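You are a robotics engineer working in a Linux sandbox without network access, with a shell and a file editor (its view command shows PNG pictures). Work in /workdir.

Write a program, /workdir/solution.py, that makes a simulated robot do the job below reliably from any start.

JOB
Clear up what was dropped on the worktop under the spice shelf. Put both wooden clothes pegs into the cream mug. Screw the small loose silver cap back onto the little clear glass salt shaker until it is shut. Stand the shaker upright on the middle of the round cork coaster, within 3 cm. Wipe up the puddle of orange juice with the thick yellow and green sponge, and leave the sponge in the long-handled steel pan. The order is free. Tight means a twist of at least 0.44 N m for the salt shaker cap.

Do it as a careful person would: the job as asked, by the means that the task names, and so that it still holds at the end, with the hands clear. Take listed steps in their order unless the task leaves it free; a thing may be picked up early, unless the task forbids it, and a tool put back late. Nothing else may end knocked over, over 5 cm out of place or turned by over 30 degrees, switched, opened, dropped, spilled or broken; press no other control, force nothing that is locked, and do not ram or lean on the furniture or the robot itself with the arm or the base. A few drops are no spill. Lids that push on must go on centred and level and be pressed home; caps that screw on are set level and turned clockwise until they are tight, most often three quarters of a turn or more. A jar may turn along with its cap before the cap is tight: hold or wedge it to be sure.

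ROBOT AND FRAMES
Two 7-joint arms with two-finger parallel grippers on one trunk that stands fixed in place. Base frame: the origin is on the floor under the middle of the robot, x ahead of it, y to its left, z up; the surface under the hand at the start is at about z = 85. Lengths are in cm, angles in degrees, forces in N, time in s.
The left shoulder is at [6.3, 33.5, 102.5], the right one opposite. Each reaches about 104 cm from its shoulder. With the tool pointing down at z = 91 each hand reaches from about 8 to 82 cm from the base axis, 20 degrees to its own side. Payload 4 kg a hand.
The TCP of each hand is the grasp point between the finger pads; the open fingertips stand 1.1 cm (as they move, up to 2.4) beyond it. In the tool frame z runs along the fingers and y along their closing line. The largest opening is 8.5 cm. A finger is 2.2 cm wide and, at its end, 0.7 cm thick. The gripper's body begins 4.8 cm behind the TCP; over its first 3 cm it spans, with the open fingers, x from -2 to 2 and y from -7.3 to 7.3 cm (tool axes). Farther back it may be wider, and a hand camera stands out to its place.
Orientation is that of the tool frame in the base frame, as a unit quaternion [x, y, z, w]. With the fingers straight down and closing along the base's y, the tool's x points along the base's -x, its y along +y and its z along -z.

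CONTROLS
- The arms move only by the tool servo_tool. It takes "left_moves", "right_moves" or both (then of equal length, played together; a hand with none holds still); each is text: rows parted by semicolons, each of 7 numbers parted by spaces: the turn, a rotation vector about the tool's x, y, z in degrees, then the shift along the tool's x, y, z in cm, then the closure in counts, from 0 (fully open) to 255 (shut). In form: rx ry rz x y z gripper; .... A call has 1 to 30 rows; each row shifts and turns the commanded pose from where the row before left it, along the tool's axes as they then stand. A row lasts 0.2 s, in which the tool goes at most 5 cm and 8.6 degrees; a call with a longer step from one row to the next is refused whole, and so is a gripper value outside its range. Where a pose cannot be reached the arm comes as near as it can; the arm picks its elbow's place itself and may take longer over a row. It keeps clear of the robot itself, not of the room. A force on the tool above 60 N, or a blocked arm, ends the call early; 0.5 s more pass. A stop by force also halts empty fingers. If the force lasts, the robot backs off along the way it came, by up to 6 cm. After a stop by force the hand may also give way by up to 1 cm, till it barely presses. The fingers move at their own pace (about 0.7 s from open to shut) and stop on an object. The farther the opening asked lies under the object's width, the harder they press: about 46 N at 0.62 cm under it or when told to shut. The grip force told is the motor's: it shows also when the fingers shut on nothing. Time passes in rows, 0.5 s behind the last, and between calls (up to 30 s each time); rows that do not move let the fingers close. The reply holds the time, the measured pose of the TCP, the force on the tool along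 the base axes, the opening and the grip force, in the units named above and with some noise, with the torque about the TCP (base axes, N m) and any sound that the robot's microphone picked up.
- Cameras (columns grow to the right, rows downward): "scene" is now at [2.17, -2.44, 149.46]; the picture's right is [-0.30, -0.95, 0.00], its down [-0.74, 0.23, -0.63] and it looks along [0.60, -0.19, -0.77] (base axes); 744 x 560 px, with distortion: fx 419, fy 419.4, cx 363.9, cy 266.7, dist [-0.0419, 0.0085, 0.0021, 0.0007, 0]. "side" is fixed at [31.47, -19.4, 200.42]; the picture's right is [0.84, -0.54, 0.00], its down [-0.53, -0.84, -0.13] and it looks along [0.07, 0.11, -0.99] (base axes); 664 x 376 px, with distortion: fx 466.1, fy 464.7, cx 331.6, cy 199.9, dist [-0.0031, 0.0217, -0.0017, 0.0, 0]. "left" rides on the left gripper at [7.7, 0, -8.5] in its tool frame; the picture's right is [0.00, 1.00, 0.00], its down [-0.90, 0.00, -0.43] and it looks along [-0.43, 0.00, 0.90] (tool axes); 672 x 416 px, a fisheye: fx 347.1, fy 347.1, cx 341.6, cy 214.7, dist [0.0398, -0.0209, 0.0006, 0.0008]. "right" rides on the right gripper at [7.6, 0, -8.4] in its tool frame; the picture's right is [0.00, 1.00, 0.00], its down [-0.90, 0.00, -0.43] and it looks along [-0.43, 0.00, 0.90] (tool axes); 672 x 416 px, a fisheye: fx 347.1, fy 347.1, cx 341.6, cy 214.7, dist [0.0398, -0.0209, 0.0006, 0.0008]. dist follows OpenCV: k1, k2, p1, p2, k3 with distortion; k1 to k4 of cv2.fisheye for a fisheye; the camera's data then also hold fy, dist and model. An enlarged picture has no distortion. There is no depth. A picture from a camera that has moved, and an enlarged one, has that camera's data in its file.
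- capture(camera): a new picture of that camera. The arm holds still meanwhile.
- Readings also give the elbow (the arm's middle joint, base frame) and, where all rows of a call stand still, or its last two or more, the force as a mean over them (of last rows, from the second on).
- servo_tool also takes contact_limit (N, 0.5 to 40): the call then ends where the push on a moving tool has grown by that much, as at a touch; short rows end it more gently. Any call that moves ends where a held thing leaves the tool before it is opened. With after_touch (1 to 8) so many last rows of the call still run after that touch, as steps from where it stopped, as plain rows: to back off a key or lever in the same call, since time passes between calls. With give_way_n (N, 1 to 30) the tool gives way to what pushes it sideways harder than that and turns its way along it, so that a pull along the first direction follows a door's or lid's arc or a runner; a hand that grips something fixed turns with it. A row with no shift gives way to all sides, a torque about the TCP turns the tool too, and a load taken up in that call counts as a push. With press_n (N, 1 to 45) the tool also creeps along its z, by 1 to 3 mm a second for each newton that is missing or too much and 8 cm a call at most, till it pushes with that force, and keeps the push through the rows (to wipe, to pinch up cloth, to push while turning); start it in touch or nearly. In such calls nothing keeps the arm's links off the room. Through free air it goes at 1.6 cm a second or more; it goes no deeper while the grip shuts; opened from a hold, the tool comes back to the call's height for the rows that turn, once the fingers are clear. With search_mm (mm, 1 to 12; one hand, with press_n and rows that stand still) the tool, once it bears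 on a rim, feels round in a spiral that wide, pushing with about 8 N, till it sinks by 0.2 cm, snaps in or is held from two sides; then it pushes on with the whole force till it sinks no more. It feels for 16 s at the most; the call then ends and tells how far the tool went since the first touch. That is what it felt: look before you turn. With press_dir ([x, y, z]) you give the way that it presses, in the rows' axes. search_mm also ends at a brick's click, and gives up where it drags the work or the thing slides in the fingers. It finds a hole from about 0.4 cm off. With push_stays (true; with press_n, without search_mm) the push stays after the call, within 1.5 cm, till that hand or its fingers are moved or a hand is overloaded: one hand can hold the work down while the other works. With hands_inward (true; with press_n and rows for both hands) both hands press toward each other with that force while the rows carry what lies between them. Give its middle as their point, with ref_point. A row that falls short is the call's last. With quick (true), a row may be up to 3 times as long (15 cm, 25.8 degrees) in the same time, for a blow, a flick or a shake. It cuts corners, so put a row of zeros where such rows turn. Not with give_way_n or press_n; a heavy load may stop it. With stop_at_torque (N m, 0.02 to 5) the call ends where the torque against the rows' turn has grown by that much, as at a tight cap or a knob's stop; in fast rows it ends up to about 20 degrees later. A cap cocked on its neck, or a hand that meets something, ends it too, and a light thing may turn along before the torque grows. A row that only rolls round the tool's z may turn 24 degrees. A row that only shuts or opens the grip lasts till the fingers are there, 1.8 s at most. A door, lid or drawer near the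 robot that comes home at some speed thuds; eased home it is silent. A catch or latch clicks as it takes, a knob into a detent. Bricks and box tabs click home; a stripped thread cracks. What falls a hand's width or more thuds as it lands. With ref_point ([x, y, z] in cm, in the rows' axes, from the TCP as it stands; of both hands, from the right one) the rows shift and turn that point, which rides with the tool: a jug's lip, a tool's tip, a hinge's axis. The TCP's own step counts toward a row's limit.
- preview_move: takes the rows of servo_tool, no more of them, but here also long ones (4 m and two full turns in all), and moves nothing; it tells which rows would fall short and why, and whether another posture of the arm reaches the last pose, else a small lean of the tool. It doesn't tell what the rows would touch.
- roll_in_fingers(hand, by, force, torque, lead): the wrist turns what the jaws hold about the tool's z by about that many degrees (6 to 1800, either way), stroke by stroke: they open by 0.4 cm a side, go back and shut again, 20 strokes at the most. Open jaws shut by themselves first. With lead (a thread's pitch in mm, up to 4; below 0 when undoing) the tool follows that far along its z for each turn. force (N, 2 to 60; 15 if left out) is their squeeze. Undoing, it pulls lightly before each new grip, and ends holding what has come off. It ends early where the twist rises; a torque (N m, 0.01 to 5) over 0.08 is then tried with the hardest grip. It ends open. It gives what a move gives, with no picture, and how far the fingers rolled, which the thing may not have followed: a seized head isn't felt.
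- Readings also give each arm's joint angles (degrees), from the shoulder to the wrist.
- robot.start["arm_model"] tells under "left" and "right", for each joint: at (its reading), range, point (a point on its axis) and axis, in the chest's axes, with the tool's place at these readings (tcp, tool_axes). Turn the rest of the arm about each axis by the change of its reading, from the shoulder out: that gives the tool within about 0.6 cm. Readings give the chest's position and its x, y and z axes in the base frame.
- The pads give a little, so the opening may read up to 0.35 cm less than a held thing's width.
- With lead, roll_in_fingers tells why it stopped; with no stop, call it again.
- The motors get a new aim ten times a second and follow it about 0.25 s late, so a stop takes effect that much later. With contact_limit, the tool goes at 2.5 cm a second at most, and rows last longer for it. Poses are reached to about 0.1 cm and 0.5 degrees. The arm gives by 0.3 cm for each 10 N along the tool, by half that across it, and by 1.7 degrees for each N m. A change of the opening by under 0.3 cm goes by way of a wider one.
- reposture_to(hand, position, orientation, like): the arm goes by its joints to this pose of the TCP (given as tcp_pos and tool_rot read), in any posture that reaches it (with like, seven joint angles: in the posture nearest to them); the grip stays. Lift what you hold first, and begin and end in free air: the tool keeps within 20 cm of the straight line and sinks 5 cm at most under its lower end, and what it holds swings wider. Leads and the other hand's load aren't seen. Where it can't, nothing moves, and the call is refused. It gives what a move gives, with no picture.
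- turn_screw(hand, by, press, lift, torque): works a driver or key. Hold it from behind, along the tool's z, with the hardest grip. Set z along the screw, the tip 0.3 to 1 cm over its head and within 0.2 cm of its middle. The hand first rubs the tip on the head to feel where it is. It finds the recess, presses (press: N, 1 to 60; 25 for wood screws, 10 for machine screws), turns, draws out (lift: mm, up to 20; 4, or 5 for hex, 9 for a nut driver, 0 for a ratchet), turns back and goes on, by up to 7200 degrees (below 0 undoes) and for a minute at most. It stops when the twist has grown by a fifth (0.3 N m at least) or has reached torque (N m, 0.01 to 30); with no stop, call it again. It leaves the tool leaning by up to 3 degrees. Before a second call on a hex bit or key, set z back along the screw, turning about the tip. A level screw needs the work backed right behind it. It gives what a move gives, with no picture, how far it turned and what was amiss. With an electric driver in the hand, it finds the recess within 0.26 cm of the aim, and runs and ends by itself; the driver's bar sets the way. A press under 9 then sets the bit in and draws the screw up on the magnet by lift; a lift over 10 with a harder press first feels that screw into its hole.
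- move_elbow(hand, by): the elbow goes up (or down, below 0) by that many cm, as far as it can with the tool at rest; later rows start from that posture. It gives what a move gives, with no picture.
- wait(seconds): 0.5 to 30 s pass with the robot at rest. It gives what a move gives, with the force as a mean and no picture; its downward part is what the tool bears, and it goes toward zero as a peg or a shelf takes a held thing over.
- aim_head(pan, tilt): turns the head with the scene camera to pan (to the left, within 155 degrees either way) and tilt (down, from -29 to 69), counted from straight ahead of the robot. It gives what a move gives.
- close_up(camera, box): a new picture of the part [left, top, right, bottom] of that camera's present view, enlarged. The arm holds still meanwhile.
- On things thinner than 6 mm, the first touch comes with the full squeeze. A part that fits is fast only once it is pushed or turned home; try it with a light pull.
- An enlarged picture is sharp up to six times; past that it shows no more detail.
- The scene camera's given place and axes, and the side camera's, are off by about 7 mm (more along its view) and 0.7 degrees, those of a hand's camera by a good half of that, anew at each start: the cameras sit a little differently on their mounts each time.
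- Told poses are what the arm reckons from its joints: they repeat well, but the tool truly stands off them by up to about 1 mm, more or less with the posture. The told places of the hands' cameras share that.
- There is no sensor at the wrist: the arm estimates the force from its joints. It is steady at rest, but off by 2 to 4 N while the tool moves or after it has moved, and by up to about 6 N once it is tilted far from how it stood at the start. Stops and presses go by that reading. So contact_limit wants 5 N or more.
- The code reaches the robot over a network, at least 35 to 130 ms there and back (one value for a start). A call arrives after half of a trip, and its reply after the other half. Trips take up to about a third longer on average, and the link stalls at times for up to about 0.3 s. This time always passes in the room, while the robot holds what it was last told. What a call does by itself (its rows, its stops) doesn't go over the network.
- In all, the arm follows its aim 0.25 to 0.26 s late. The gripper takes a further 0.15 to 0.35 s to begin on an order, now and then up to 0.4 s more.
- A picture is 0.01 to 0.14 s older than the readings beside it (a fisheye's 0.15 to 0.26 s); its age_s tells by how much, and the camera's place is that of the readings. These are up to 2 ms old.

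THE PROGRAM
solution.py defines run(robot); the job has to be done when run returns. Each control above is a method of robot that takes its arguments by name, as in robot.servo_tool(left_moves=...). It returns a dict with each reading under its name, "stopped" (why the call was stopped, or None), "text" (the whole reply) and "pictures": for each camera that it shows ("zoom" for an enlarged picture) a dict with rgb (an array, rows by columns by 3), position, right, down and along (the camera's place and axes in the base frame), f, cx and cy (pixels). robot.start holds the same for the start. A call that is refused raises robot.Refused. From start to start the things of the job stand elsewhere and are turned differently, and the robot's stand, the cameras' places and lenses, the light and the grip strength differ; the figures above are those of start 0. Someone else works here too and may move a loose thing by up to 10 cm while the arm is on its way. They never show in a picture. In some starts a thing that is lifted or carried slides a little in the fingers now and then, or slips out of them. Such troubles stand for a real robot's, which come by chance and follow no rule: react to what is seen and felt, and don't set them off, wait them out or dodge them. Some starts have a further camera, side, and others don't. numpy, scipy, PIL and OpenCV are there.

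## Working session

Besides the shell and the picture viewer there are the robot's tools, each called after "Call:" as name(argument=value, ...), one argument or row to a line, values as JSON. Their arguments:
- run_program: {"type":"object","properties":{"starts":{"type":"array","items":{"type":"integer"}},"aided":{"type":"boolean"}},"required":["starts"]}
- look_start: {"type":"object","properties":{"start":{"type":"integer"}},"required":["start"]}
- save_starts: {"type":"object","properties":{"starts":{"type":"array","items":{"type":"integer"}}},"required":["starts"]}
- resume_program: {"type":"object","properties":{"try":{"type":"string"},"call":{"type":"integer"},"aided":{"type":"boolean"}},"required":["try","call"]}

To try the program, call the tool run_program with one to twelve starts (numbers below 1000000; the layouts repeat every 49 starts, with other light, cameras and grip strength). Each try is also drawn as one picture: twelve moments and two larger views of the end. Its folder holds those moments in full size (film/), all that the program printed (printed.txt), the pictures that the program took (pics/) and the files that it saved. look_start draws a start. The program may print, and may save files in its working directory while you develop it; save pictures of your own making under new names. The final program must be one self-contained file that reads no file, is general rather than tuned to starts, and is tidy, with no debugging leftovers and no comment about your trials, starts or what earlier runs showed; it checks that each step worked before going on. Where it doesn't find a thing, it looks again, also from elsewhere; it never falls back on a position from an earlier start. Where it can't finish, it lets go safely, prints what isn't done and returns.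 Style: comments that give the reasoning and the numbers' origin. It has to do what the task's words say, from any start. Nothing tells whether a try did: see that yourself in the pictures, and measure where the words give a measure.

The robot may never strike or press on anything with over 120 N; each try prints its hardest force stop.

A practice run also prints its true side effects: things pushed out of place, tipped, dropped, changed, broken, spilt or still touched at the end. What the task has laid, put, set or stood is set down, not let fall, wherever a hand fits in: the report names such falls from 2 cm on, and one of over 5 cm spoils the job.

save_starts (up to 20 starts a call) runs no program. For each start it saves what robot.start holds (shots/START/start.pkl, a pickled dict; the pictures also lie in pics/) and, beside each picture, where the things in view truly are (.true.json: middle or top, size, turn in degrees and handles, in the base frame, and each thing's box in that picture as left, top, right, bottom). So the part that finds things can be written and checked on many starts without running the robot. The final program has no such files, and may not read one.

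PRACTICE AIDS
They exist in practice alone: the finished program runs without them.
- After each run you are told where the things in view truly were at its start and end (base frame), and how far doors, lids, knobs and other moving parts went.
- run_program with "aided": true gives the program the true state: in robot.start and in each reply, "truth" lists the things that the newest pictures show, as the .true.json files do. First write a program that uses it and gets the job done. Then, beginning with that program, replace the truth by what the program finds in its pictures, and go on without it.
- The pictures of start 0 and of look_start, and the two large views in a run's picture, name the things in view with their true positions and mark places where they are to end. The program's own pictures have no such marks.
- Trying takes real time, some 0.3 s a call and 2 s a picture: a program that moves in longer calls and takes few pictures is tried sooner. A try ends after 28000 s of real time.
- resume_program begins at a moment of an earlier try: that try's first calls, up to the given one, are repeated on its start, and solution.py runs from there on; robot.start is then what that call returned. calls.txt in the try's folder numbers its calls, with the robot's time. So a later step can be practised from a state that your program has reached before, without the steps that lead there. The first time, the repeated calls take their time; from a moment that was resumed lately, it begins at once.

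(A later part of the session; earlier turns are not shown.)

Call:
run_program(
  starts=[30,31,32,33,34,35],
)

```text
start 30: the program ran to its end; ended at 512 s after 258 calls; force stops 0; side effects: none; picture: runs/049_start30/film.png
truly, at the start (base frame, cm): clothes peg middle [30.5, 5.1, 85.5], turned 30.0 degrees; mug middle [72.0, 25.2, 89.7], turned -75.0 degrees; clothes peg middle [55.0, 10.0, 85.5], turned 135.0 degrees; salt shaker middle [52.0, -4.3, 88.9], turned -153.0 degrees; coaster top [36.4, -42.5, 85.6], turned 85.0 degrees; sponge middle [37.5, -14.4, 86.6]; milk pan middle [55.4, -25.4, 89.9], turned -78.0 degrees; salt shaker cap middle [37.5, 10.0, 85.7], turned -90.0 degrees; scouring pad middle [35.5, 23.0, 85.5], turned -2.0 degrees; clothes peg leg middle [30.8, 6.0, 85.5], turned to -0.0 degrees (shut 0.0, open 11.0); clothes peg leg middle [54.0, 10.1, 85.5], turned to -0.0 degrees (shut 0.0, open 11.0); coaster middle [36.4, -42.5, 85.3], turned 85.0 degrees; spice bottle middle [74.7, 18.0, 139.0], turned -92.0 degrees; spice jar middle [73.7, -16.0, 137.2], turned -90.0 degrees
truly, at the end (base frame, cm): clothes peg middle [72.5, 27.0, 88.9], turned 96.0 degrees; mug middle [71.8, 25.3, 89.7], turned -73.0 degrees; clothes peg middle [71.0, 27.1, 88.0], turned 94.0 degrees; salt shaker middle [36.4, -42.4, 89.5], turned -151.0 degrees; coaster top [36.4, -42.5, 85.6], turned 85.0 degrees; sponge middle [54.0, -18.0, 87.1]; milk pan middle [55.4, -25.4, 89.9], turned -78.0 degrees; salt shaker cap middle [36.4, -42.4, 93.1], turned 0.0 degrees; coaster middle [36.4, -42.5, 85.3], turned 85.0 degrees; scouring pad middle [35.5, 23.0, 85.5], turned -2.0 degrees; tap spout middle [75.0, 61.3, 112.2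], turned to 0.0 degrees (shut 0.0, open 60.0); clothes peg leg middle [71.0, 27.4, 88.9], turned to -0.0 degrees (shut 0.0, open 11.0); clothes peg leg middle [72.1, 27.9, 89.0], turned to -0.0 degrees (shut 0.0, open 11.0); lid middle [76.0, -14.0, 105.1], turned -90.0 degrees; spice bottle middle [74.7, 33.0, 139.0], turned -110.0 degrees; spice jar middle [74.7, -25.0, 137.2], turned -50.0 degrees
truly, parts that move: clothes peg leg turns from 0 (shut) to 11 (open) degrees: -0 at the start, -0 to -0 on the way, -0 at the end; clothes peg leg turns from 0 (shut) to 11 (open) degrees: -0 at the start, -0 to -0 on the way, -0 at the end; tap spout turns from 0 (shut) to 60 (open) degrees: 0 at the start, 0 to 0 on the way, 0 at the end; clothes peg leg turns from 0 (shut) to 11 (open) degrees: -0 at the start, -0 to -0 on the way, -0 at the end; sink unit cupboard drawer slides from 0 (shut) to 475 (open) mm: 0 at the start, 0 to 0 on the way, 0 at the end; clothes peg leg turns from 0 (shut) to 11 (open) degrees: -0 at the start, -0 to -0 on the way, -0 at the end; clothes peg leg turns from 0 (shut) to 11 (open) degrees: -0 at the start, -0 to -0 on the way, -0 at the end; tap lever turns from 0 (shut) to 40 (open) degrees: 0 at the start, 0 to 0 on the way, 0 at the end
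74 s: put the peg 1 into the mug.
137 s: put the peg 2 into the mug.
202 s: wipe up the juice and leave the sponge in the pan.
288 s: screw the cap onto the shaker.
444 s: stand the shaker on the coaster.
All done.

start 31: the program ran to its end; ended at 501 s after 266 calls; force stops 0; side effects: none; picture: runs/049_start31/film.png
truly, at the start (base frame, cm): clothes peg middle [37.0, -0.7, 85.5], turned 126.0 degrees; mug middle [63.1, 32.8, 89.7], turned -28.0 degrees; clothes peg middle [42.8, 22.8, 85.5], turned -96.0 degrees; salt shaker middle [50.6, 2.2, 88.9], turned -143.0 degrees; coaster top [30.0, -35.3, 85.6], turned 174.0 degrees; sponge middle [25.5, -5.0, 86.6]; milk pan middle [68.2, -26.7, 89.9], turned 3.0 degrees; salt shaker cap middle [31.4, 15.0, 85.7], turned -90.0 degrees; clothes peg leg middle [43.3, 22.0, 85.5], turned to -0.0 degrees (shut 0.0, open 11.0); scouring pad middle [29.4, 28.0, 85.5], turned -2.0 degrees; clothes peg leg middle [36.0, -0.5, 85.5], turned to -0.0 degrees (shut 0.0, open 11.0); coaster middle [30.0, -35.3, 85.3], turned 174.0 degrees; lid middle [69.9, -9.0, 105.1], turned -90.0 degrees; spice jar middle [68.7, -11.0, 137.2], turned -90.0 degrees; spice jar middle [69.7, -20.0, 137.2], turned -50.0 degrees; jar lid middle [68.7, -11.0, 141.4], turned -90.0 degrees
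truly, at the end (base frame, cm): clothes peg middle [60.7, 33.6, 88.9], turned -75.0 degrees; mug middle [63.1, 32.8, 89.7], turned -28.0 degrees; clothes peg middle [61.4, 33.6, 87.9], turned -67.0 degrees; salt shaker middle [30.0, -35.2, 89.5], turned -166.0 degrees; coaster top [30.0, -35.3, 85.6], turned 174.0 degrees; sponge middle [60.4, -27.0, 87.1]; milk pan middle [68.2, -26.7, 89.9], turned 3.0 degrees; salt shaker cap middle [30.0, -35.2, 93.1], turned -65.0 degrees; coaster middle [30.0, -35.3, 85.3], turned 174.0 degrees; clothes peg leg middle [60.4, 32.7, 89.0], turned to -0.0 degrees (shut 0.0, open 11.0); clothes peg leg middle [62.2, 33.3, 88.3], turned to -0.0 degrees (shut 0.0, open 11.0); scouring pad middle [29.4, 28.0, 85.5], turned -2.0 degrees; tap spout middle [70.0, 66.3, 112.2], turned to 0.0 degrees (shut 0.0, open 60.0); lid middle [69.9, -9.0, 105.1], turned -90.0 degrees; spice bottle middle [69.7, 38.0, 139.0], turned -110.0 degrees; spice jar middle [69.7, -20.0, 137.2], turned -50.0 degrees
truly, parts that move: clothes peg leg turns from 0 (shut) to 11 (open) degrees: -0 at the start, -0 to -0 on the way, -0 at the end; clothes peg leg turns from 0 (shut) to 11 (open) degrees: -0 at the start, -0 to -0 on the way, -0 at the end; tap spout turns from 0 (shut) to 60 (open) degrees: 0 at the start, 0 to 0 on the way, 0 at the end; clothes peg leg turns from 0 (shut) to 11 (open) degrees: -0 at the start, -0 to -0 on the way, -0 at the end; sink unit cupboard drawer slides from 0 (shut) to 475 (open) mm: 0 at the start, 0 to 0 on the way, 0 at the end; clothes peg leg turns from 0 (shut) to 11 (open) degrees: -0 at the start, -0 to -0 on the way, -0 at the end; tap lever turns from 0 (shut) to 40 (open) degrees: 0 at the start, 0 to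 0 on the way, 0 at the end; clothes peg leg turns from 0 (shut) to 11 (open) degrees: -0 at the start, -0 to -0 on the way, -0 at the end
71 s: put the peg 1 into the mug.
141 s: put the peg 2 into the mug.
204 s: wipe up the juice and leave the sponge in the pan.
289 s: screw the cap onto the shaker.
440 s: stand the shaker on the coaster.
All done.

start 32: the program ran to its end; ended at 505 s after 257 calls; force stops 0; side effects: none; picture: runs/049_start32/film.png
truly, at the start (base frame, cm): clothes peg middle [57.9, -7.5, 85.5], turned -177.0 degrees; mug middle [62.2, 20.1, 89.7], turned -112.0 degrees; clothes peg middle [43.5, 0.8, 85.5], turned -171.0 degrees; salt shaker middle [32.9, -8.9, 88.9], turned 143.0 degrees; coaster top [30.3, -44.2, 85.6], turned -37.0 degrees; sponge middle [27.8, -26.8, 86.6]; milk pan middle [46.9, -26.5, 89.9], turned 90.0 degrees; salt shaker cap middle [35.4, 10.0, 85.7], turned -90.0 degrees; clothes peg leg middle [42.8, 0.1, 85.5], turned to -0.0 degrees (shut 0.0, open 11.0); scouring pad middle [33.4, 23.0, 85.5], turned -2.0 degrees; clothes peg leg middle [57.2, -8.2, 85.5], turned to -0.0 degrees (shut 0.0, open 11.0); spice jar middle [69.7, -25.0, 137.2], turned -50.0 degrees; coaster middle [30.3, -44.2, 85.3], turned -37.0 degrees; spice jar middle [68.7, -16.0, 137.2], turned -90.0 degrees; jar lid middle [69.7, -25.0, 141.4], turned -50.0 degrees; spice bottle middle [69.7, 3.0, 139.0], turned -74.0 degrees
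truly, at the end (base frame, cm): clothes peg middle [63.6, 23.7, 89.3], turned 65.0 degrees; mug middle [62.3, 20.4, 89.7], turned -113.0 degrees; clothes peg middle [63.0, 21.7, 88.0], turned 2.0 degrees; salt shaker middle [30.3, -44.1, 89.5], turned 150.0 degrees; coaster top [30.3, -44.2, 85.6], turned -37.0 degrees; sponge middle [46.1, -34.3, 87.1]; milk pan middle [46.9, -26.5, 89.9], turned 90.0 degrees; salt shaker cap middle [30.3, -44.1, 93.1], turned -20.0 degrees; coaster middle [30.3, -44.2, 85.3], turned -37.0 degrees; tap spout middle [70.0, 61.3, 112.2], turned to 0.0 degrees (shut 0.0, open 60.0); scouring pad middle [33.4, 23.0, 85.5], turned -2.0 degrees; clothes peg leg middle [63.1, 24.2, 90.0], turned to -0.0 degrees (shut 0.0, open 11.0); clothes peg leg middle [63.6, 22.4, 88.3], turned to -0.0 degrees (shut 0.0, open 11.0); spice jar middle [69.7, -25.0, 137.2], turned -50.0 degrees; lid middle [73.9, -14.0, 105.1], turned -90.0 degrees; tea tin middle [71.7, -39.0, 139.6], turned -82.0 degrees
truly, parts that move: clothes peg leg turns from 0 (shut) to 11 (open) degrees: -0 at the start, -0 to -0 on the way, -0 at the end; clothes peg leg turns from 0 (shut) to 11 (open) degrees: -0 at the start, -0 to -0 on the way, -0 at the end; tap spout turns from 0 (shut) to 60 (open) degrees: 0 at the start, 0 to 0 on the way, 0 at the end; tap lever turns from 0 (shut) to 40 (open) degrees: 0 at the start, 0 to 0 on the way, 0 at the end; sink unit cupboard drawer slides from 0 (shut) to 475 (open) mm: 0 at the start, 0 to 0 on the way, 0 at the end; clothes peg leg turns from 0 (shut) to 11 (open) degrees: -0 at the start, -0 to -0 on the way, -0 at the end; clothes peg leg turns from 0 (shut) to 11 (open) degrees: -0 at the start, -0 to -0 on the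 way, -0 at the end; clothes peg leg turns from 0 (shut) to 11 (open) degrees: -0 at the start, -0 to -0 on the way, -0 at the end
82 s: put the peg 1 into the mug.
144 s: put the peg 2 into the mug.
209 s: wipe up the juice and leave the sponge in the pan.
292 s: screw the cap onto the shaker.
439 s: stand the shaker on the coaster.
All done.

start 33: the program ran to its end; ended at 554 s after 263 calls; force stops 0; side effects: none; picture: runs/049_start33/film.png
truly, at the start (base frame, cm): clothes peg middle [64.3, 10.3, 85.5], turned 158.0 degrees; mug middle [63.8, 24.1, 89.7], turned 49.0 degrees; clothes peg middle [40.1, -0.9, 85.5], turned 45.0 degrees; salt shaker middle [50.4, -3.3, 88.9], turned -26.0 degrees; coaster top [28.4, -43.2, 85.6], turned -44.0 degrees; sponge middle [32.7, -25.2, 86.6]; milk pan middle [57.3, -28.0, 89.9], turned 102.0 degrees; coaster middle [28.4, -43.2, 85.3], turned -44.0 degrees; tap spout middle [70.0, 61.3, 112.2], turned to 0.0 degrees (shut 0.0, open 60.0); lid middle [73.0, -14.0, 105.1], turned -90.0 degrees; clothes peg leg middle [40.1, 0.1, 85.5], turned to -0.0 degrees (shut 0.0, open 11.0); spice jar middle [69.7, -25.0, 137.2], turned -50.0 degrees; spice jar middle [68.7, -16.0, 137.2], turned -90.0 degrees; long life milk carton middle [73.0, -14.0, 95.1], turned -90.0 degrees; jar lid middle [68.7, -16.0, 141.4], turned -90.0 degrees; sink unit cupboard drawer middle [47.4, -19.2, 72.8], slid to 0.0 (shut 0.0, open 47.5)
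truly, at the end (base frame, cm): clothes peg middle [63.4, 23.9, 89.1], turned 63.0 degrees; mug middle [63.8, 24.1, 89.7], turned 49.0 degrees; clothes peg middle [63.9, 22.1, 88.6], turned 58.0 degrees; salt shaker middle [28.5, -43.5, 89.5], turned -41.0 degrees; coaster top [28.4, -43.2, 85.6], turned -44.0 degrees; sponge middle [58.4, -35.7, 87.1]; milk pan middle [57.3, -28.0, 89.9], turned 102.0 degrees; salt shaker cap middle [28.6, -43.5, 93.1], turned 17.0 degrees; coaster middle [28.4, -43.2, 85.3], turned -44.0 degrees; tap spout middle [70.0, 61.3, 112.2], turned to 0.0 degrees (shut 0.0, open 60.0); scouring pad middle [32.5, 23.0, 85.5], turned -2.0 degrees; clothes peg leg middle [63.0, 24.5, 89.8], turned to -0.0 degrees (shut 0.0, open 11.0); clothes peg leg middle [63.6, 22.9, 89.2], turned to -0.0 degrees (shut 0.0, open 11.0); spice jar middle [69.7, -25.0, 137.2], turned -50.0 degrees; spice bottle middle [69.7, 33.0, 139.0], turned -110.0 degrees; lid middle [73.0, -14.0, 105.1], turned -90.0 degrees
truly, parts that move: tap spout turns from 0 (shut) to 60 (open) degrees: 0 at the start, 0 to 0 on the way, 0 at the end; clothes peg leg turns from 0 (shut) to 11 (open) degrees: -0 at the start, -0 to -0 on the way, -0 at the end; sink unit cupboard drawer slides from 0 (shut) to 475 (open) mm: 0 at the start, 0 to 0 on the way, 0 at the end; tap lever turns from 0 (shut) to 40 (open) degrees: 0 at the start, 0 to 0 on the way, 0 at the end; clothes peg leg turns from 0 (shut) to 11 (open) degrees: -0 at the start, -0 to -0 on the way, -0 at the end; clothes peg leg turns from 0 (shut) to 11 (open) degrees: -0 at the start, -0 to -0 on the way, -0 at the end; clothes peg leg turns from 0 (shut) to 11 (open) degrees: -0 at the start, -0 to -0 on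 the way, -0 at the end; clothes peg leg turns from 0 (shut) to 11 (open) degrees: -0 at the start, -0 to -0 on the way, -0 at the end
83 s: put the peg 1 into the mug.
152 s: put the peg 2 into the mug.
220 s: wipe up the juice and leave the sponge in the pan.
314 s: screw the cap onto the shaker.
479 s: stand the shaker on the coaster.
All done.

start 34: the program ran to its end; ended at 525 s after 254 calls; force stops 0; side effects: none; picture: runs/049_start34/film.png
truly, at the start (base frame, cm): clothes peg middle [32.8, 1.5, 85.5], turned 175.0 degrees; mug middle [53.3, 26.8, 89.7], turned -24.0 degrees; clothes peg middle [44.2, -5.5, 85.5], turned -131.0 degrees; salt shaker middle [47.9, 8.4, 88.9], turned 169.0 degrees; coaster top [34.0, -42.1, 85.6], turned 107.0 degrees; sponge middle [34.3, -17.8, 86.6]; milk pan middle [69.0, -35.3, 89.9], turned -99.0 degrees; salt shaker cap middle [31.4, 10.0, 85.7], turned -90.0 degrees; scouring pad middle [29.4, 23.0, 85.5], turned -2.0 degrees; clothes peg leg middle [32.0, 0.9, 85.5], turned to -0.0 degrees (shut 0.0, open 11.0); lid middle [77.5, 15.0, 111.7], turned -90.0 degrees; clothes peg leg middle [44.2, -6.4, 85.5], turned to -0.0 degrees (shut 0.0, open 11.0); spice bottle middle [69.7, 18.0, 139.0], turned -92.0 degrees; spice bottle middle [70.9, 10.5, 139.0], turned -83.0 degrees; lid middle [69.9, -14.0, 105.1], turned -90.0 degrees; spice bottle middle [69.7, 3.0, 139.0], turned -74.0 degrees
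truly, at the end (base frame, cm): clothes peg middle [51.0, 27.4, 88.5], turned -100.0 degrees; mug middle [53.4, 26.6, 89.7], turned -24.0 degrees; clothes peg middle [52.1, 26.2, 89.1], turned -74.0 degrees; salt shaker middle [34.2, -42.2, 89.5], turned 175.0 degrees; coaster top [34.0, -42.1, 85.6], turned 107.0 degrees; sponge middle [70.3, -27.9, 87.1]; milk pan middle [69.0, -35.3, 89.9], turned -99.0 degrees; salt shaker cap middle [34.2, -42.2, 93.1], turned 51.0 degrees; clothes peg leg middle [50.3, 27.0, 89.0], turned to -0.0 degrees (shut 0.0, open 11.0); coaster middle [34.0, -42.1, 85.3], turned 107.0 degrees; clothes peg leg middle [52.8, 26.0, 89.8], turned to -0.0 degrees (shut 0.0, open 11.0); tap spout middle [70.0, 61.3, 112.2], turned to 0.0 degrees (shut 0.0, open 60.0); scouring pad middle [29.4, 23.0, 85.5], turned -2.0 degrees; lid middle [69.9, -14.0, 105.1], turned -90.0 degrees; spice bottle middle [69.7, 33.0, 139.0], turned -110.0 degrees; spice jar middle [69.7, -25.0, 137.2], turned -50.0 degrees
truly, parts that move: clothes peg leg turns from 0 (shut) to 11 (open) degrees: -0 at the start, -0 to -0 on the way, -0 at the end; clothes peg leg turns from 0 (shut) to 11 (open) degrees: -0 at the start, -0 to -0 on the way, -0 at the end; tap spout turns from 0 (shut) to 60 (open) degrees: 0 at the start, 0 to 0 on the way, 0 at the end; clothes peg leg turns from 0 (shut) to 11 (open) degrees: -0 at the start, -0 to -0 on the way, -0 at the end; sink unit cupboard drawer slides from 0 (shut) to 475 (open) mm: 0 at the start, 0 to 0 on the way, 0 at the end; tap lever turns from 0 (shut) to 40 (open) degrees: 0 at the start, 0 to 0 on the way, 0 at the end; clothes peg leg turns from 0 (shut) to 11 (open) degrees: -0 at the start, -0 to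 -0 on the way, -0 at the end; clothes peg leg turns from 0 (shut) to 11 (open) degrees: -0 at the start, -0 to -0 on the way, -0 at the end
72 s: put the peg 1 into the mug.
137 s: put the peg 2 into the mug.
200 s: wipe up the juice and leave the sponge in the pan.
300 s: screw the cap onto the shaker.
454 s: stand the shaker on the coaster.
All done.

start 35: the program ran to its end; ended at 516 s after 256 calls; force stops 0; side effects: none; picture: runs/049_start35/film.png
truly, at the start (base frame, cm): clothes peg middle [40.7, 0.1, 85.5], turned 176.0 degrees; mug middle [61.8, 15.3, 89.7], turned 174.0 degrees; clothes peg middle [54.1, 0.9, 85.5], turned 54.0 degrees; salt shaker middle [33.4, 1.3, 88.9], turned -76.0 degrees; coaster top [36.5, -42.9, 85.6], turned 112.0 degrees; sponge middle [36.9, -10.5, 86.6]; milk pan middle [55.2, -30.6, 89.9], turned 97.0 degrees; salt shaker cap middle [32.9, 10.0, 85.7], turned -90.0 degrees; clothes peg leg middle [39.9, -0.5, 85.5], turned to -0.0 degrees (shut 0.0, open 11.0); scouring pad middle [30.9, 23.0, 85.5], turned -2.0 degrees; clothes peg leg middle [54.0, 1.8, 85.5], turned to -0.0 degrees (shut 0.0, open 11.0); lid middle [77.5, 15.0, 111.7], turned -90.0 degrees; lid middle [71.4, -14.0, 105.1], turned -90.0 degrees; coaster middle [36.5, -42.9, 85.3], turned 112.0 degrees; spice bottle middle [69.7, 18.0, 139.0], turned -92.0 degrees; spice bottle middle [70.9, 10.5, 139.0], turned -83.0 degrees
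truly, at the end (base frame, cm): clothes peg middle [63.6, 15.3, 87.9], turned -173.0 degrees; mug middle [61.8, 15.3, 89.7], turned 174.0 degrees; clothes peg middle [63.6, 15.5, 89.1], turned -174.0 degrees; salt shaker middle [36.4, -43.1, 89.5], turned 45.0 degrees; coaster top [36.5, -42.9, 85.6], turned 112.0 degrees; sponge middle [55.9, -38.1, 87.1]; milk pan middle [55.2, -30.6, 89.9], turned 97.0 degrees; salt shaker cap middle [36.4, -43.1, 93.1], turned -94.0 degrees; coaster middle [36.5, -42.9, 85.3], turned 112.0 degrees; tap spout middle [70.0, 61.3, 112.2], turned to 0.0 degrees (shut 0.0, open 60.0); scouring pad middle [30.9, 23.0, 85.5], turned -2.0 degrees; lid middle [71.4, -14.0, 105.1], turned -90.0 degrees; spice jar middle [69.7, -25.0, 137.2], turned -50.0 degrees; spice bottle middle [69.7, 33.0, 139.0], turned -110.0 degrees; tea tin middle [71.7, -39.0, 139.6], turned -82.0 degrees; jar lid middle [69.7, -25.0, 141.4], turned -50.0 degrees
truly, parts that move: clothes peg leg turns from 0 (shut) to 11 (open) degrees: -0 at the start, -0 to -0 on the way, -0 at the end; clothes peg leg turns from 0 (shut) to 11 (open) degrees: -0 at the start, -0 to -0 on the way, -0 at the end; tap spout turns from 0 (shut) to 60 (open) degrees: 0 at the start, 0 to 0 on the way, 0 at the end; clothes peg leg turns from 0 (shut) to 11 (open) degrees: -0 at the start, -0 to -0 on the way, -0 at the end; sink unit cupboard drawer slides from 0 (shut) to 475 (open) mm: 0 at the start, 0 to 0 on the way, 0 at the end; tap lever turns from 0 (shut) to 40 (open) degrees: 0 at the start, 0 to 0 on the way, 0 at the end; clothes peg leg turns from 0 (shut) to 11 (open) degrees: 11 at the start, 11 to 11 on the way, 11 at the end; clothes peg leg turns from 0 (shut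) to 11 (open) degrees: 11 at the start, 11 to 11 on the way, 11 at the end
73 s: put the peg 1 into the mug.
137 s: put the peg 2 into the mug.
205 s: wipe up the juice and leave the sponge in the pan.
291 s: screw the cap onto the shaker.
441 s: stand the shaker on the coaster.
All done.
```

```bash
cd /workdir; ls runs/049_start30/film runs/049_start30/pics | tail -40 | tr '\n' ' '; ls runs/049_start30/film; python3 -c "
from PIL import Image
import glob
for f in sorted(glob.glob('runs/049_start30/film/*')): print(f,Image.open(f).size)
print(Image.open('runs/049_start30/film.png').size)"
```

```text
246_scene.json 246_scene.png 249_scene.json 249_scene.png 250_zoom.json 250_zoom.png 251_zoom.json 251_zoom.png 252_zoom.json 252_zoom.png 253_zoom.json 253_zoom.png 254_zoom.json 254_zoom.png 255_zoom.json 255_zoom.png 257_right.json 257_right.png 259_right.json 259_right.png 261_right.json 261_right.png 263_right.json 263_right.png 265_right.json 265_right.png 267_right.json 267_right.png 270_left.json 270_left.png 272_left.json 272_left.png 274_left.json 274_left.png 276_left.json 276_left.png 278_left.json 278_left.png 280_left.json 280_left.png 00_0s.png
01_22s.png
02_70s.png
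03_122s.png
04_137s.png
05_186s.png
06_248s.png
07_279s.png
08_337s.png
09_409s.png
10_483s.png
11_512s.png
runs/049_start30/film/00_0s.png (640, 400)
runs/049_start30/film/01_22s.png (640, 400)
runs/049_start30/film/02_70s.png (640, 400)
runs/049_start30/film/03_122s.png (640, 400)
runs/049_start30/film/04_137s.png (640, 400)
runs/049_start30/film/05_186s.png (640, 400)
runs/049_start30/film/06_248s.png (640, 400)
runs/049_start30/film/07_279s.png (640, 400)
runs/049_start30/film/08_337s.png (640, 400)
runs/049_start30/film/09_409s.png (640, 400)
runs/049_start30/film/10_483s.png (640, 400)
runs/049_start30/film/11_512s.png (640, 400)
(1280, 1000)
```

View /workdir/runs/049_start30/film.png

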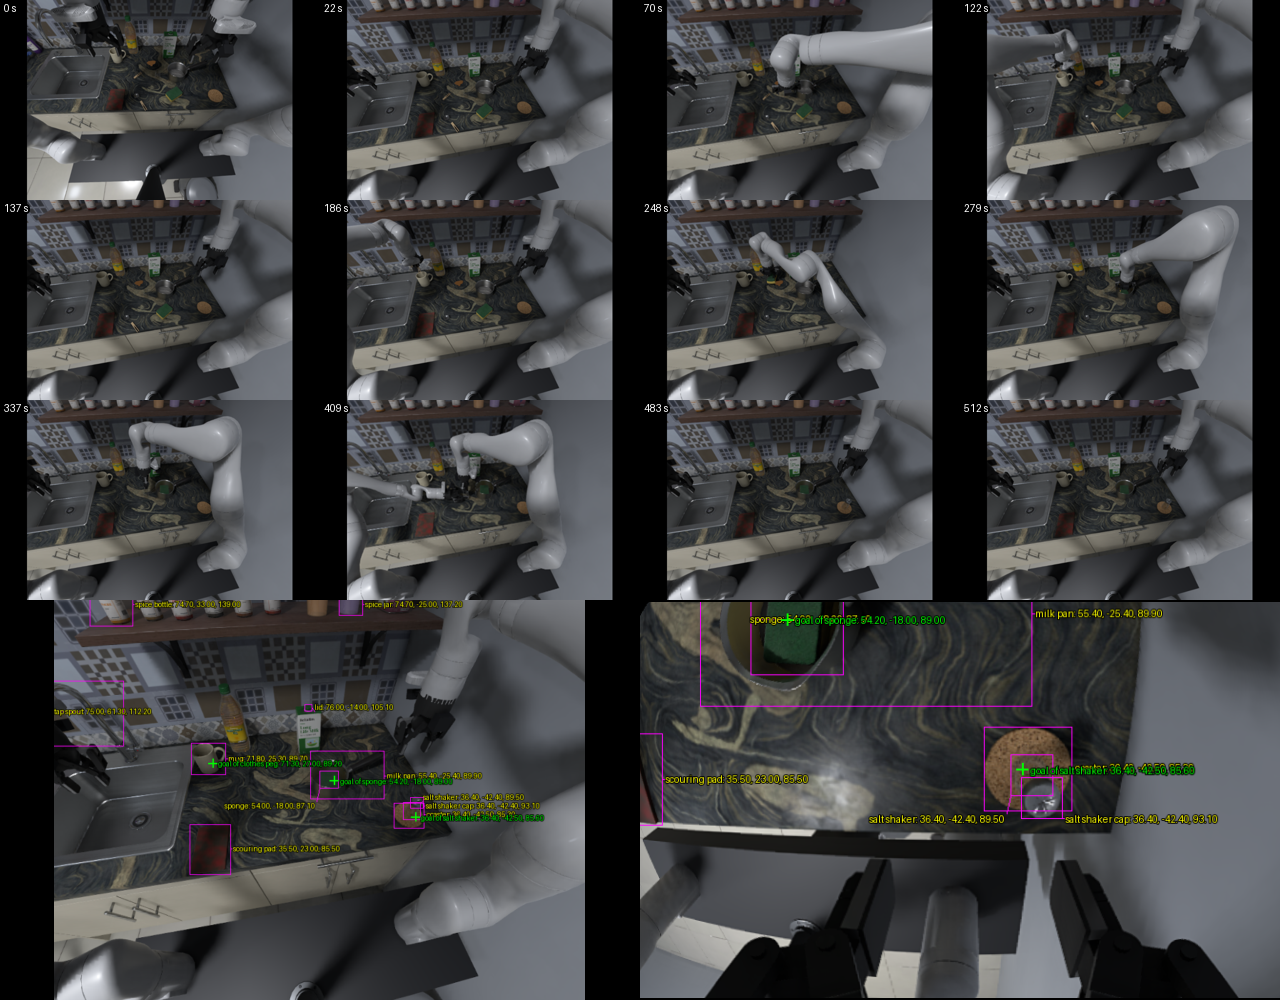

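```bash
cd /workdir/tmp; cat > ba.py <<'E'
import sys,glob,os,cv2,numpy as np
rows=[]
for d in sorted(glob.glob('/workdir/runs/%s_start*'%sys.argv[1])):
    P=sorted(glob.glob(d+'/pics/*.png'),key=lambda p:int(os.path.basename(p).split('_')[0]))
    k=[os.path.basename(p).split('_')[1][:-4] for p in P]
    S=[i for i in range(len(P)-7) if k[i]=='scene' and k[i+1:i+7]==['zoom']*6 and k[i+7] in('right','left')]
    ims=[cv2.resize(cv2.imread(P[i+6]),(400,300),interpolation=cv2.INTER_AREA) for i in (S[0],S[-1])]
    im=np.hstack(ims).astype(float); im=np.clip(im*80/im.mean(),0,255).astype(np.uint8)
    cv2.putText(im,os.path.basename(d),(5,18),0,0.6,(255,255,255),2); rows.append(im)
if len(rows)%2: rows.append(rows[0]*0)
cv2.imwrite('/workdir/tmp/ba.png',np.vstack([np.hstack(rows[i:i+2]) for i in range(0,len(rows),2)]))
E
python3 ba.py 049; grep -c . ../runs/049_start30/calls.txt; sed -n 165,200p ../runs/049_start30/calls.txt | tr '\n' ';'
```

```text
258
165 377.4 s servo_tool;166 378.7 s servo_tool;167 380.5 s servo_tool;168 382.5 s servo_tool;169 384.4 s servo_tool;170 386.9 s servo_tool;171 388.3 s servo_tool;172 390.3 s servo_tool;173 392.1 s servo_tool;174 394.9 s servo_tool;175 396.0 s servo_tool;176 398.0 s servo_tool;177 399.4 s servo_tool;178 401.9 s servo_tool;179 403.3 s servo_tool;180 405.2 s servo_tool;181 406.6 s servo_tool;182 409.2 s servo_tool;183 410.4 s servo_tool;184 412.4 s servo_tool;185 414.2 s servo_tool;186 416.8 s servo_tool;187 417.9 s servo_tool;188 419.9 s servo_tool;189 421.3 s servo_tool;190 423.6 s servo_tool;191 424.7 s servo_tool;192 426.3 s servo_tool;193 427.6 s servo_tool;194 429.4 s servo_tool;195 430.7 s servo_tool;196 432.1 s servo_tool;197 433.4 s servo_tool;198 435.2 s servo_tool;199 439.6 s servo_tool;200 440.6 s servo_tool;
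```

View /workdir/tmp/ba.png

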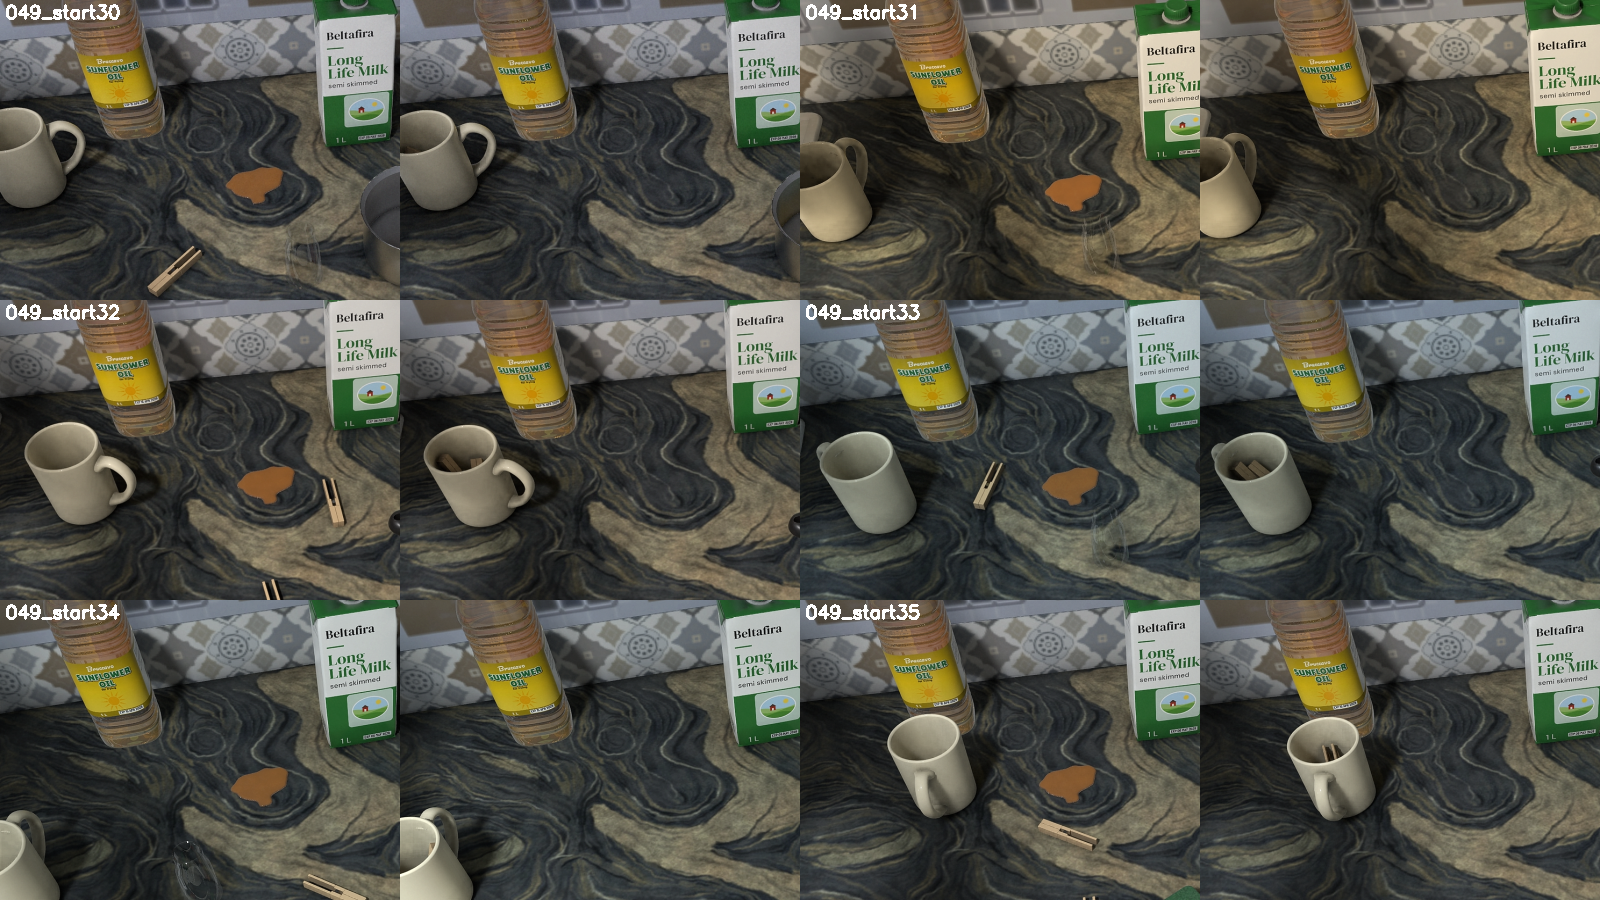

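Call:
run_program(
  starts=[36,37,38,39,40,41,42,43,44,45,46,47],
)

```text
start 36: the program ran to its end; ended at 539 s after 250 calls; force stops 0; side effects: none; picture: runs/050_start36/film.png
truly, at the start (base frame, cm): clothes peg middle [49.9, 17.2, 85.5], turned -96.0 degrees; mug middle [63.8, 18.0, 89.7], turned 154.0 degrees; clothes peg middle [61.1, -7.7, 85.5], turned -170.0 degrees; salt shaker middle [24.7, 17.0, 88.9], turned -111.0 degrees; coaster top [39.7, -38.8, 85.6], turned 10.0 degrees; sponge middle [39.4, -4.2, 86.6]; milk pan middle [60.7, -33.8, 89.9], turned -80.0 degrees; scouring pad middle [37.0, 20.7, 85.5], turned -2.0 degrees; clothes peg leg middle [50.4, 16.4, 85.5], turned to -0.0 degrees (shut 0.0, open 11.0); salt shaker cap middle [39.0, 7.7, 85.7], turned -90.0 degrees; lid middle [77.5, 15.0, 111.7], turned -90.0 degrees; spice jar middle [68.7, -16.0, 137.2], turned -90.0 degrees; spice bottle middle [69.7, 18.0, 139.0], turned -92.0 degrees; jar lid middle [68.7, -16.0, 141.4], turned -90.0 degrees; spice jar middle [69.7, -25.0, 137.2], turned -50.0 degrees; spice bottle middle [70.9, 10.5, 139.0], turned -83.0 degrees
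truly, at the end (base frame, cm): clothes peg middle [67.3, 17.3, 89.3], turned 12.0 degrees; mug middle [63.8, 18.0, 89.7], turned 154.0 degrees; clothes peg middle [66.2, 17.0, 89.3], turned 15.0 degrees; salt shaker middle [39.6, -39.0, 89.5], turned 41.0 degrees; coaster top [39.7, -38.8, 85.6], turned 10.0 degrees; sponge middle [59.7, -26.6, 87.1], turned -21.0 degrees; milk pan middle [60.7, -33.8, 89.9], turned -80.0 degrees; salt shaker cap middle [39.6, -39.0, 93.1], turned -76.0 degrees; coaster middle [39.7, -38.8, 85.3], turned 10.0 degrees; tap spout middle [70.0, 61.3, 112.2], turned to 0.0 degrees (shut 0.0, open 60.0); scouring pad middle [36.9, 20.6, 85.4]; spice jar middle [69.7, -25.0, 137.2], turned -50.0 degrees; tea tin middle [71.7, -39.0, 139.6], turned -82.0 degrees; clothes peg leg middle [66.2, 17.7, 89.9], turned to -0.0 degrees (shut 0.0, open 11.0); jar lid middle [69.7, -25.0, 141.4], turned -50.0 degrees; clothes peg leg middle [67.4, 18.0, 90.0], turned to -0.0 degrees (shut 0.0, open 11.0)
truly, parts that move: clothes peg leg turns from 0 (shut) to 11 (open) degrees: -0 at the start, -0 to -0 on the way, -0 at the end; tap spout turns from 0 (shut) to 60 (open) degrees: 0 at the start, 0 to 0 on the way, 0 at the end; tap lever turns from 0 (shut) to 40 (open) degrees: 0 at the start, 0 to 0 on the way, 0 at the end; clothes peg leg turns from 0 (shut) to 11 (open) degrees: -0 at the start, -0 to -0 on the way, -0 at the end; sink unit cupboard drawer slides from 0 (shut) to 475 (open) mm: 0 at the start, 0 to 0 on the way, 0 at the end; clothes peg leg turns from 0 (shut) to 11 (open) degrees: -0 at the start, -0 to -0 on the way, -0 at the end; clothes peg leg turns from 0 (shut) to 11 (open) degrees: -0 at the start, -0 to -0 on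 the way, -0 at the end; clothes peg leg turns from 0 (shut) to 11 (open) degrees: -0 at the start, -0 to -0 on the way, -0 at the end
68 s: put the peg 1 into the mug.
134 s: put the peg 2 into the mug.
202 s: wipe up the juice and leave the sponge in the pan.
290 s: screw the cap onto the shaker.
463 s: stand the shaker on the coaster.
Trouble: the shaker has slid in the right hand, and needs a new grip.
All done.

start 37: the program ran to its end; ended at 529 s after 272 calls; force stops 0; side effects: none; picture: runs/050_start37/film.png
truly, at the start (base frame, cm): clothes peg middle [26.5, 5.6, 85.5], turned -170.0 degrees; mug middle [58.3, 22.4, 89.7], turned 135.0 degrees; clothes peg middle [57.1, -14.9, 85.5], turned -125.0 degrees; salt shaker middle [53.4, 4.4, 88.9], turned -61.0 degrees; coaster top [41.7, -41.0, 85.6], turned 150.0 degrees; sponge middle [33.6, -3.9, 86.6]; milk pan middle [71.0, -38.4, 89.9], turned -32.0 degrees; salt shaker cap middle [33.7, 10.0, 85.7], turned -90.0 degrees; clothes peg leg middle [25.9, 4.9, 85.5], turned to -0.0 degrees (shut 0.0, open 11.0); scouring pad middle [31.7, 23.0, 85.5], turned -2.0 degrees; clothes peg leg middle [57.2, -15.8, 85.5], turned to -0.0 degrees (shut 0.0, open 11.0); coaster middle [41.7, -41.0, 85.3], turned 150.0 degrees; lid middle [72.2, -14.0, 105.1], turned -90.0 degrees; spice jar middle [68.7, -16.0, 137.2], turned -90.0 degrees; spice jar middle [69.7, -25.0, 137.2], turned -50.0 degrees; long life milk carton middle [72.2, -14.0, 95.1], turned -90.0 degrees
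truly, at the end (base frame, cm): clothes peg middle [60.3, 21.7, 88.9], turned -160.0 degrees; mug middle [58.3, 22.4, 89.7], turned 135.0 degrees; clothes peg middle [59.1, 20.8, 88.8], turned 42.0 degrees; salt shaker middle [41.9, -41.1, 89.5], turned -108.0 degrees; coaster top [41.7, -41.0, 85.6], turned 150.0 degrees; sponge middle [64.7, -34.5, 87.1]; milk pan middle [71.0, -38.4, 89.9], turned -32.0 degrees; salt shaker cap middle [41.9, -41.2, 93.1], turned -11.0 degrees; coaster middle [41.7, -41.0, 85.3], turned 150.0 degrees; tap spout middle [70.0, 61.3, 112.2], turned to 0.0 degrees (shut 0.0, open 60.0); scouring pad middle [31.7, 23.0, 85.5], turned -2.0 degrees; clothes peg leg middle [59.1, 21.6, 89.3], turned to -0.0 degrees (shut 0.0, open 11.0); clothes peg leg middle [60.1, 21.0, 88.3], turned to -0.0 degrees (shut 0.0, open 11.0); spice jar middle [69.7, -25.0, 137.2], turned -50.0 degrees; lid middle [72.2, -14.0, 105.1], turned -90.0 degrees; spice bottle middle [69.7, 33.0, 139.0], turned -110.0 degrees
truly, parts that move: clothes peg leg turns from 0 (shut) to 11 (open) degrees: -0 at the start, -0 to -0 on the way, -0 at the end; clothes peg leg turns from 0 (shut) to 11 (open) degrees: -0 at the start, -0 to -0 on the way, -0 at the end; tap spout turns from 0 (shut) to 60 (open) degrees: 0 at the start, 0 to 0 on the way, 0 at the end; clothes peg leg turns from 0 (shut) to 11 (open) degrees: -0 at the start, -0 to 11 on the way, -0 at the end; sink unit cupboard drawer slides from 0 (shut) to 475 (open) mm: 0 at the start, 0 to 0 on the way, 0 at the end; tap lever turns from 0 (shut) to 40 (open) degrees: 0 at the start, 0 to 0 on the way, 0 at the end; clothes peg leg turns from 0 (shut) to 11 (open) degrees: 11 at the start, 11 to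 11 on the way, 11 at the end; clothes peg leg turns from 0 (shut) to 11 (open) degrees: 11 at the start, 11 to 11 on the way, 11 at the end
80 s: put the peg 1 into the mug.
145 s: put the peg 2 into the mug.
200 s: wipe up the juice and leave the sponge in the pan.
293 s: screw the cap onto the shaker.
462 s: stand the shaker on the coaster.
All done.

start 38: the program ran to its end; ended at 557 s after 273 calls; force stops 0; side effects: none; picture: runs/050_start38/film.png
truly, at the start (base frame, cm): clothes peg middle [49.6, 17.3, 85.5], turned -70.0 degrees; mug middle [59.7, 13.1, 89.7], turned -79.0 degrees; clothes peg middle [45.9, -2.7, 85.5], turned 167.0 degrees; salt shaker middle [25.7, -2.2, 88.9], turned -23.0 degrees; coaster top [31.9, -34.1, 85.6], turned 114.0 degrees; sponge middle [34.6, -11.2, 86.6]; milk pan middle [67.3, -36.3, 89.9], turned -26.0 degrees; salt shaker cap middle [32.5, 10.0, 85.7], turned -90.0 degrees; lid middle [71.0, -14.0, 105.1], turned -90.0 degrees; coaster middle [31.9, -34.1, 85.3], turned 114.0 degrees; clothes peg leg middle [45.0, -3.1, 85.5], turned to -0.0 degrees (shut 0.0, open 11.0); scouring pad middle [30.5, 23.0, 85.5], turned -2.0 degrees; clothes peg leg middle [50.4, 16.9, 85.5], turned to -0.0 degrees (shut 0.0, open 11.0); spice jar middle [68.7, -16.0, 137.2], turned -90.0 degrees; long life milk carton middle [71.0, -14.0, 95.1], turned -90.0 degrees; spice jar middle [69.7, -25.0, 137.2], turned -50.0 degrees
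truly, at the end (base frame, cm): clothes peg middle [60.2, 15.3, 88.9], turned -173.0 degrees; mug middle [59.7, 13.1, 89.7], turned -79.0 degrees; clothes peg middle [58.7, 15.2, 88.6], turned 58.0 degrees; salt shaker middle [31.9, -34.1, 89.5], turned -9.0 degrees; coaster top [31.9, -34.1, 85.6], turned 114.0 degrees; sponge middle [60.6, -32.9, 87.1]; milk pan middle [67.3, -36.3, 89.9], turned -26.0 degrees; salt shaker cap middle [31.9, -34.1, 93.1], turned -44.0 degrees; coaster middle [31.9, -34.1, 85.3], turned 114.0 degrees; tap spout middle [70.0, 61.3, 112.2], turned to 0.0 degrees (shut 0.0, open 60.0); scouring pad middle [30.5, 23.0, 85.5], turned -2.0 degrees; lid middle [71.0, -14.0, 105.1], turned -90.0 degrees; clothes peg leg middle [58.7, 16.1, 88.8], turned to -0.0 degrees (shut 0.0, open 11.0); spice bottle middle [69.7, 33.0, 139.0], turned -110.0 degrees; spice jar middle [69.7, -25.0, 137.2], turned -50.0 degrees; clothes peg leg middle [59.9, 14.6, 88.3], turned to -0.0 degrees (shut 0.0, open 11.0)
truly, parts that move: clothes peg leg turns from 0 (shut) to 11 (open) degrees: -0 at the start, -0 to -0 on the way, -0 at the end; clothes peg leg turns from 0 (shut) to 11 (open) degrees: -0 at the start, -0 to -0 on the way, -0 at the end; tap spout turns from 0 (shut) to 60 (open) degrees: 0 at the start, 0 to 0 on the way, 0 at the end; clothes peg leg turns from 0 (shut) to 11 (open) degrees: -0 at the start, -0 to -0 on the way, -0 at the end; sink unit cupboard drawer slides from 0 (shut) to 475 (open) mm: 0 at the start, 0 to 0 on the way, 0 at the end; tap lever turns from 0 (shut) to 40 (open) degrees: 0 at the start, 0 to 0 on the way, 0 at the end; clothes peg leg turns from 0 (shut) to 11 (open) degrees: 11 at the start, 11 to 11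 on the way, 11 at the end; clothes peg leg turns from 0 (shut) to 11 (open) degrees: 11 at the start, 11 to 11 on the way, 11 at the end
95 s: put the peg 1 into the mug.
154 s: put the peg 2 into the mug.
217 s: wipe up the juice and leave the sponge in the pan.
300 s: screw the cap onto the shaker.
485 s: stand the shaker on the coaster.
All done.

start 39: the program ran to its end; ended at 1252 s after 571 calls; force stops 0; side effects: none; picture: runs/050_start39/film.png
truly, at the start (base frame, cm): clothes peg middle [35.6, 15.0, 85.5], turned -178.0 degrees; mug middle [79.3, 33.8, 89.7], turned 84.0 degrees; clothes peg middle [42.1, 0.5, 85.5], turned -51.0 degrees; salt shaker middle [42.4, -6.3, 88.9], turned 13.0 degrees; coaster top [42.1, -40.8, 85.6], turned 122.0 degrees; sponge middle [31.7, -17.0, 86.6]; milk pan middle [72.7, -35.3, 89.9], turned -74.0 degrees; clothes peg leg middle [34.9, 14.4, 85.5], turned to -0.0 degrees (shut 0.0, open 11.0); salt shaker cap middle [47.3, 15.0, 85.7], turned -90.0 degrees; clothes peg leg middle [43.1, 0.3, 85.5], turned to -0.0 degrees (shut 0.0, open 11.0); scouring pad middle [45.3, 28.0, 85.5], turned -2.0 degrees; spice jar middle [73.7, -11.0, 137.2], turned -90.0 degrees; spice jar middle [74.7, -20.0, 137.2], turned -50.0 degrees; jar lid middle [73.7, -11.0, 141.4], turned -90.0 degrees; jar lid middle [74.7, -20.0, 141.4], turned -50.0 degrees; spice bottle middle [74.7, 8.0, 139.0], turned -74.0 degrees
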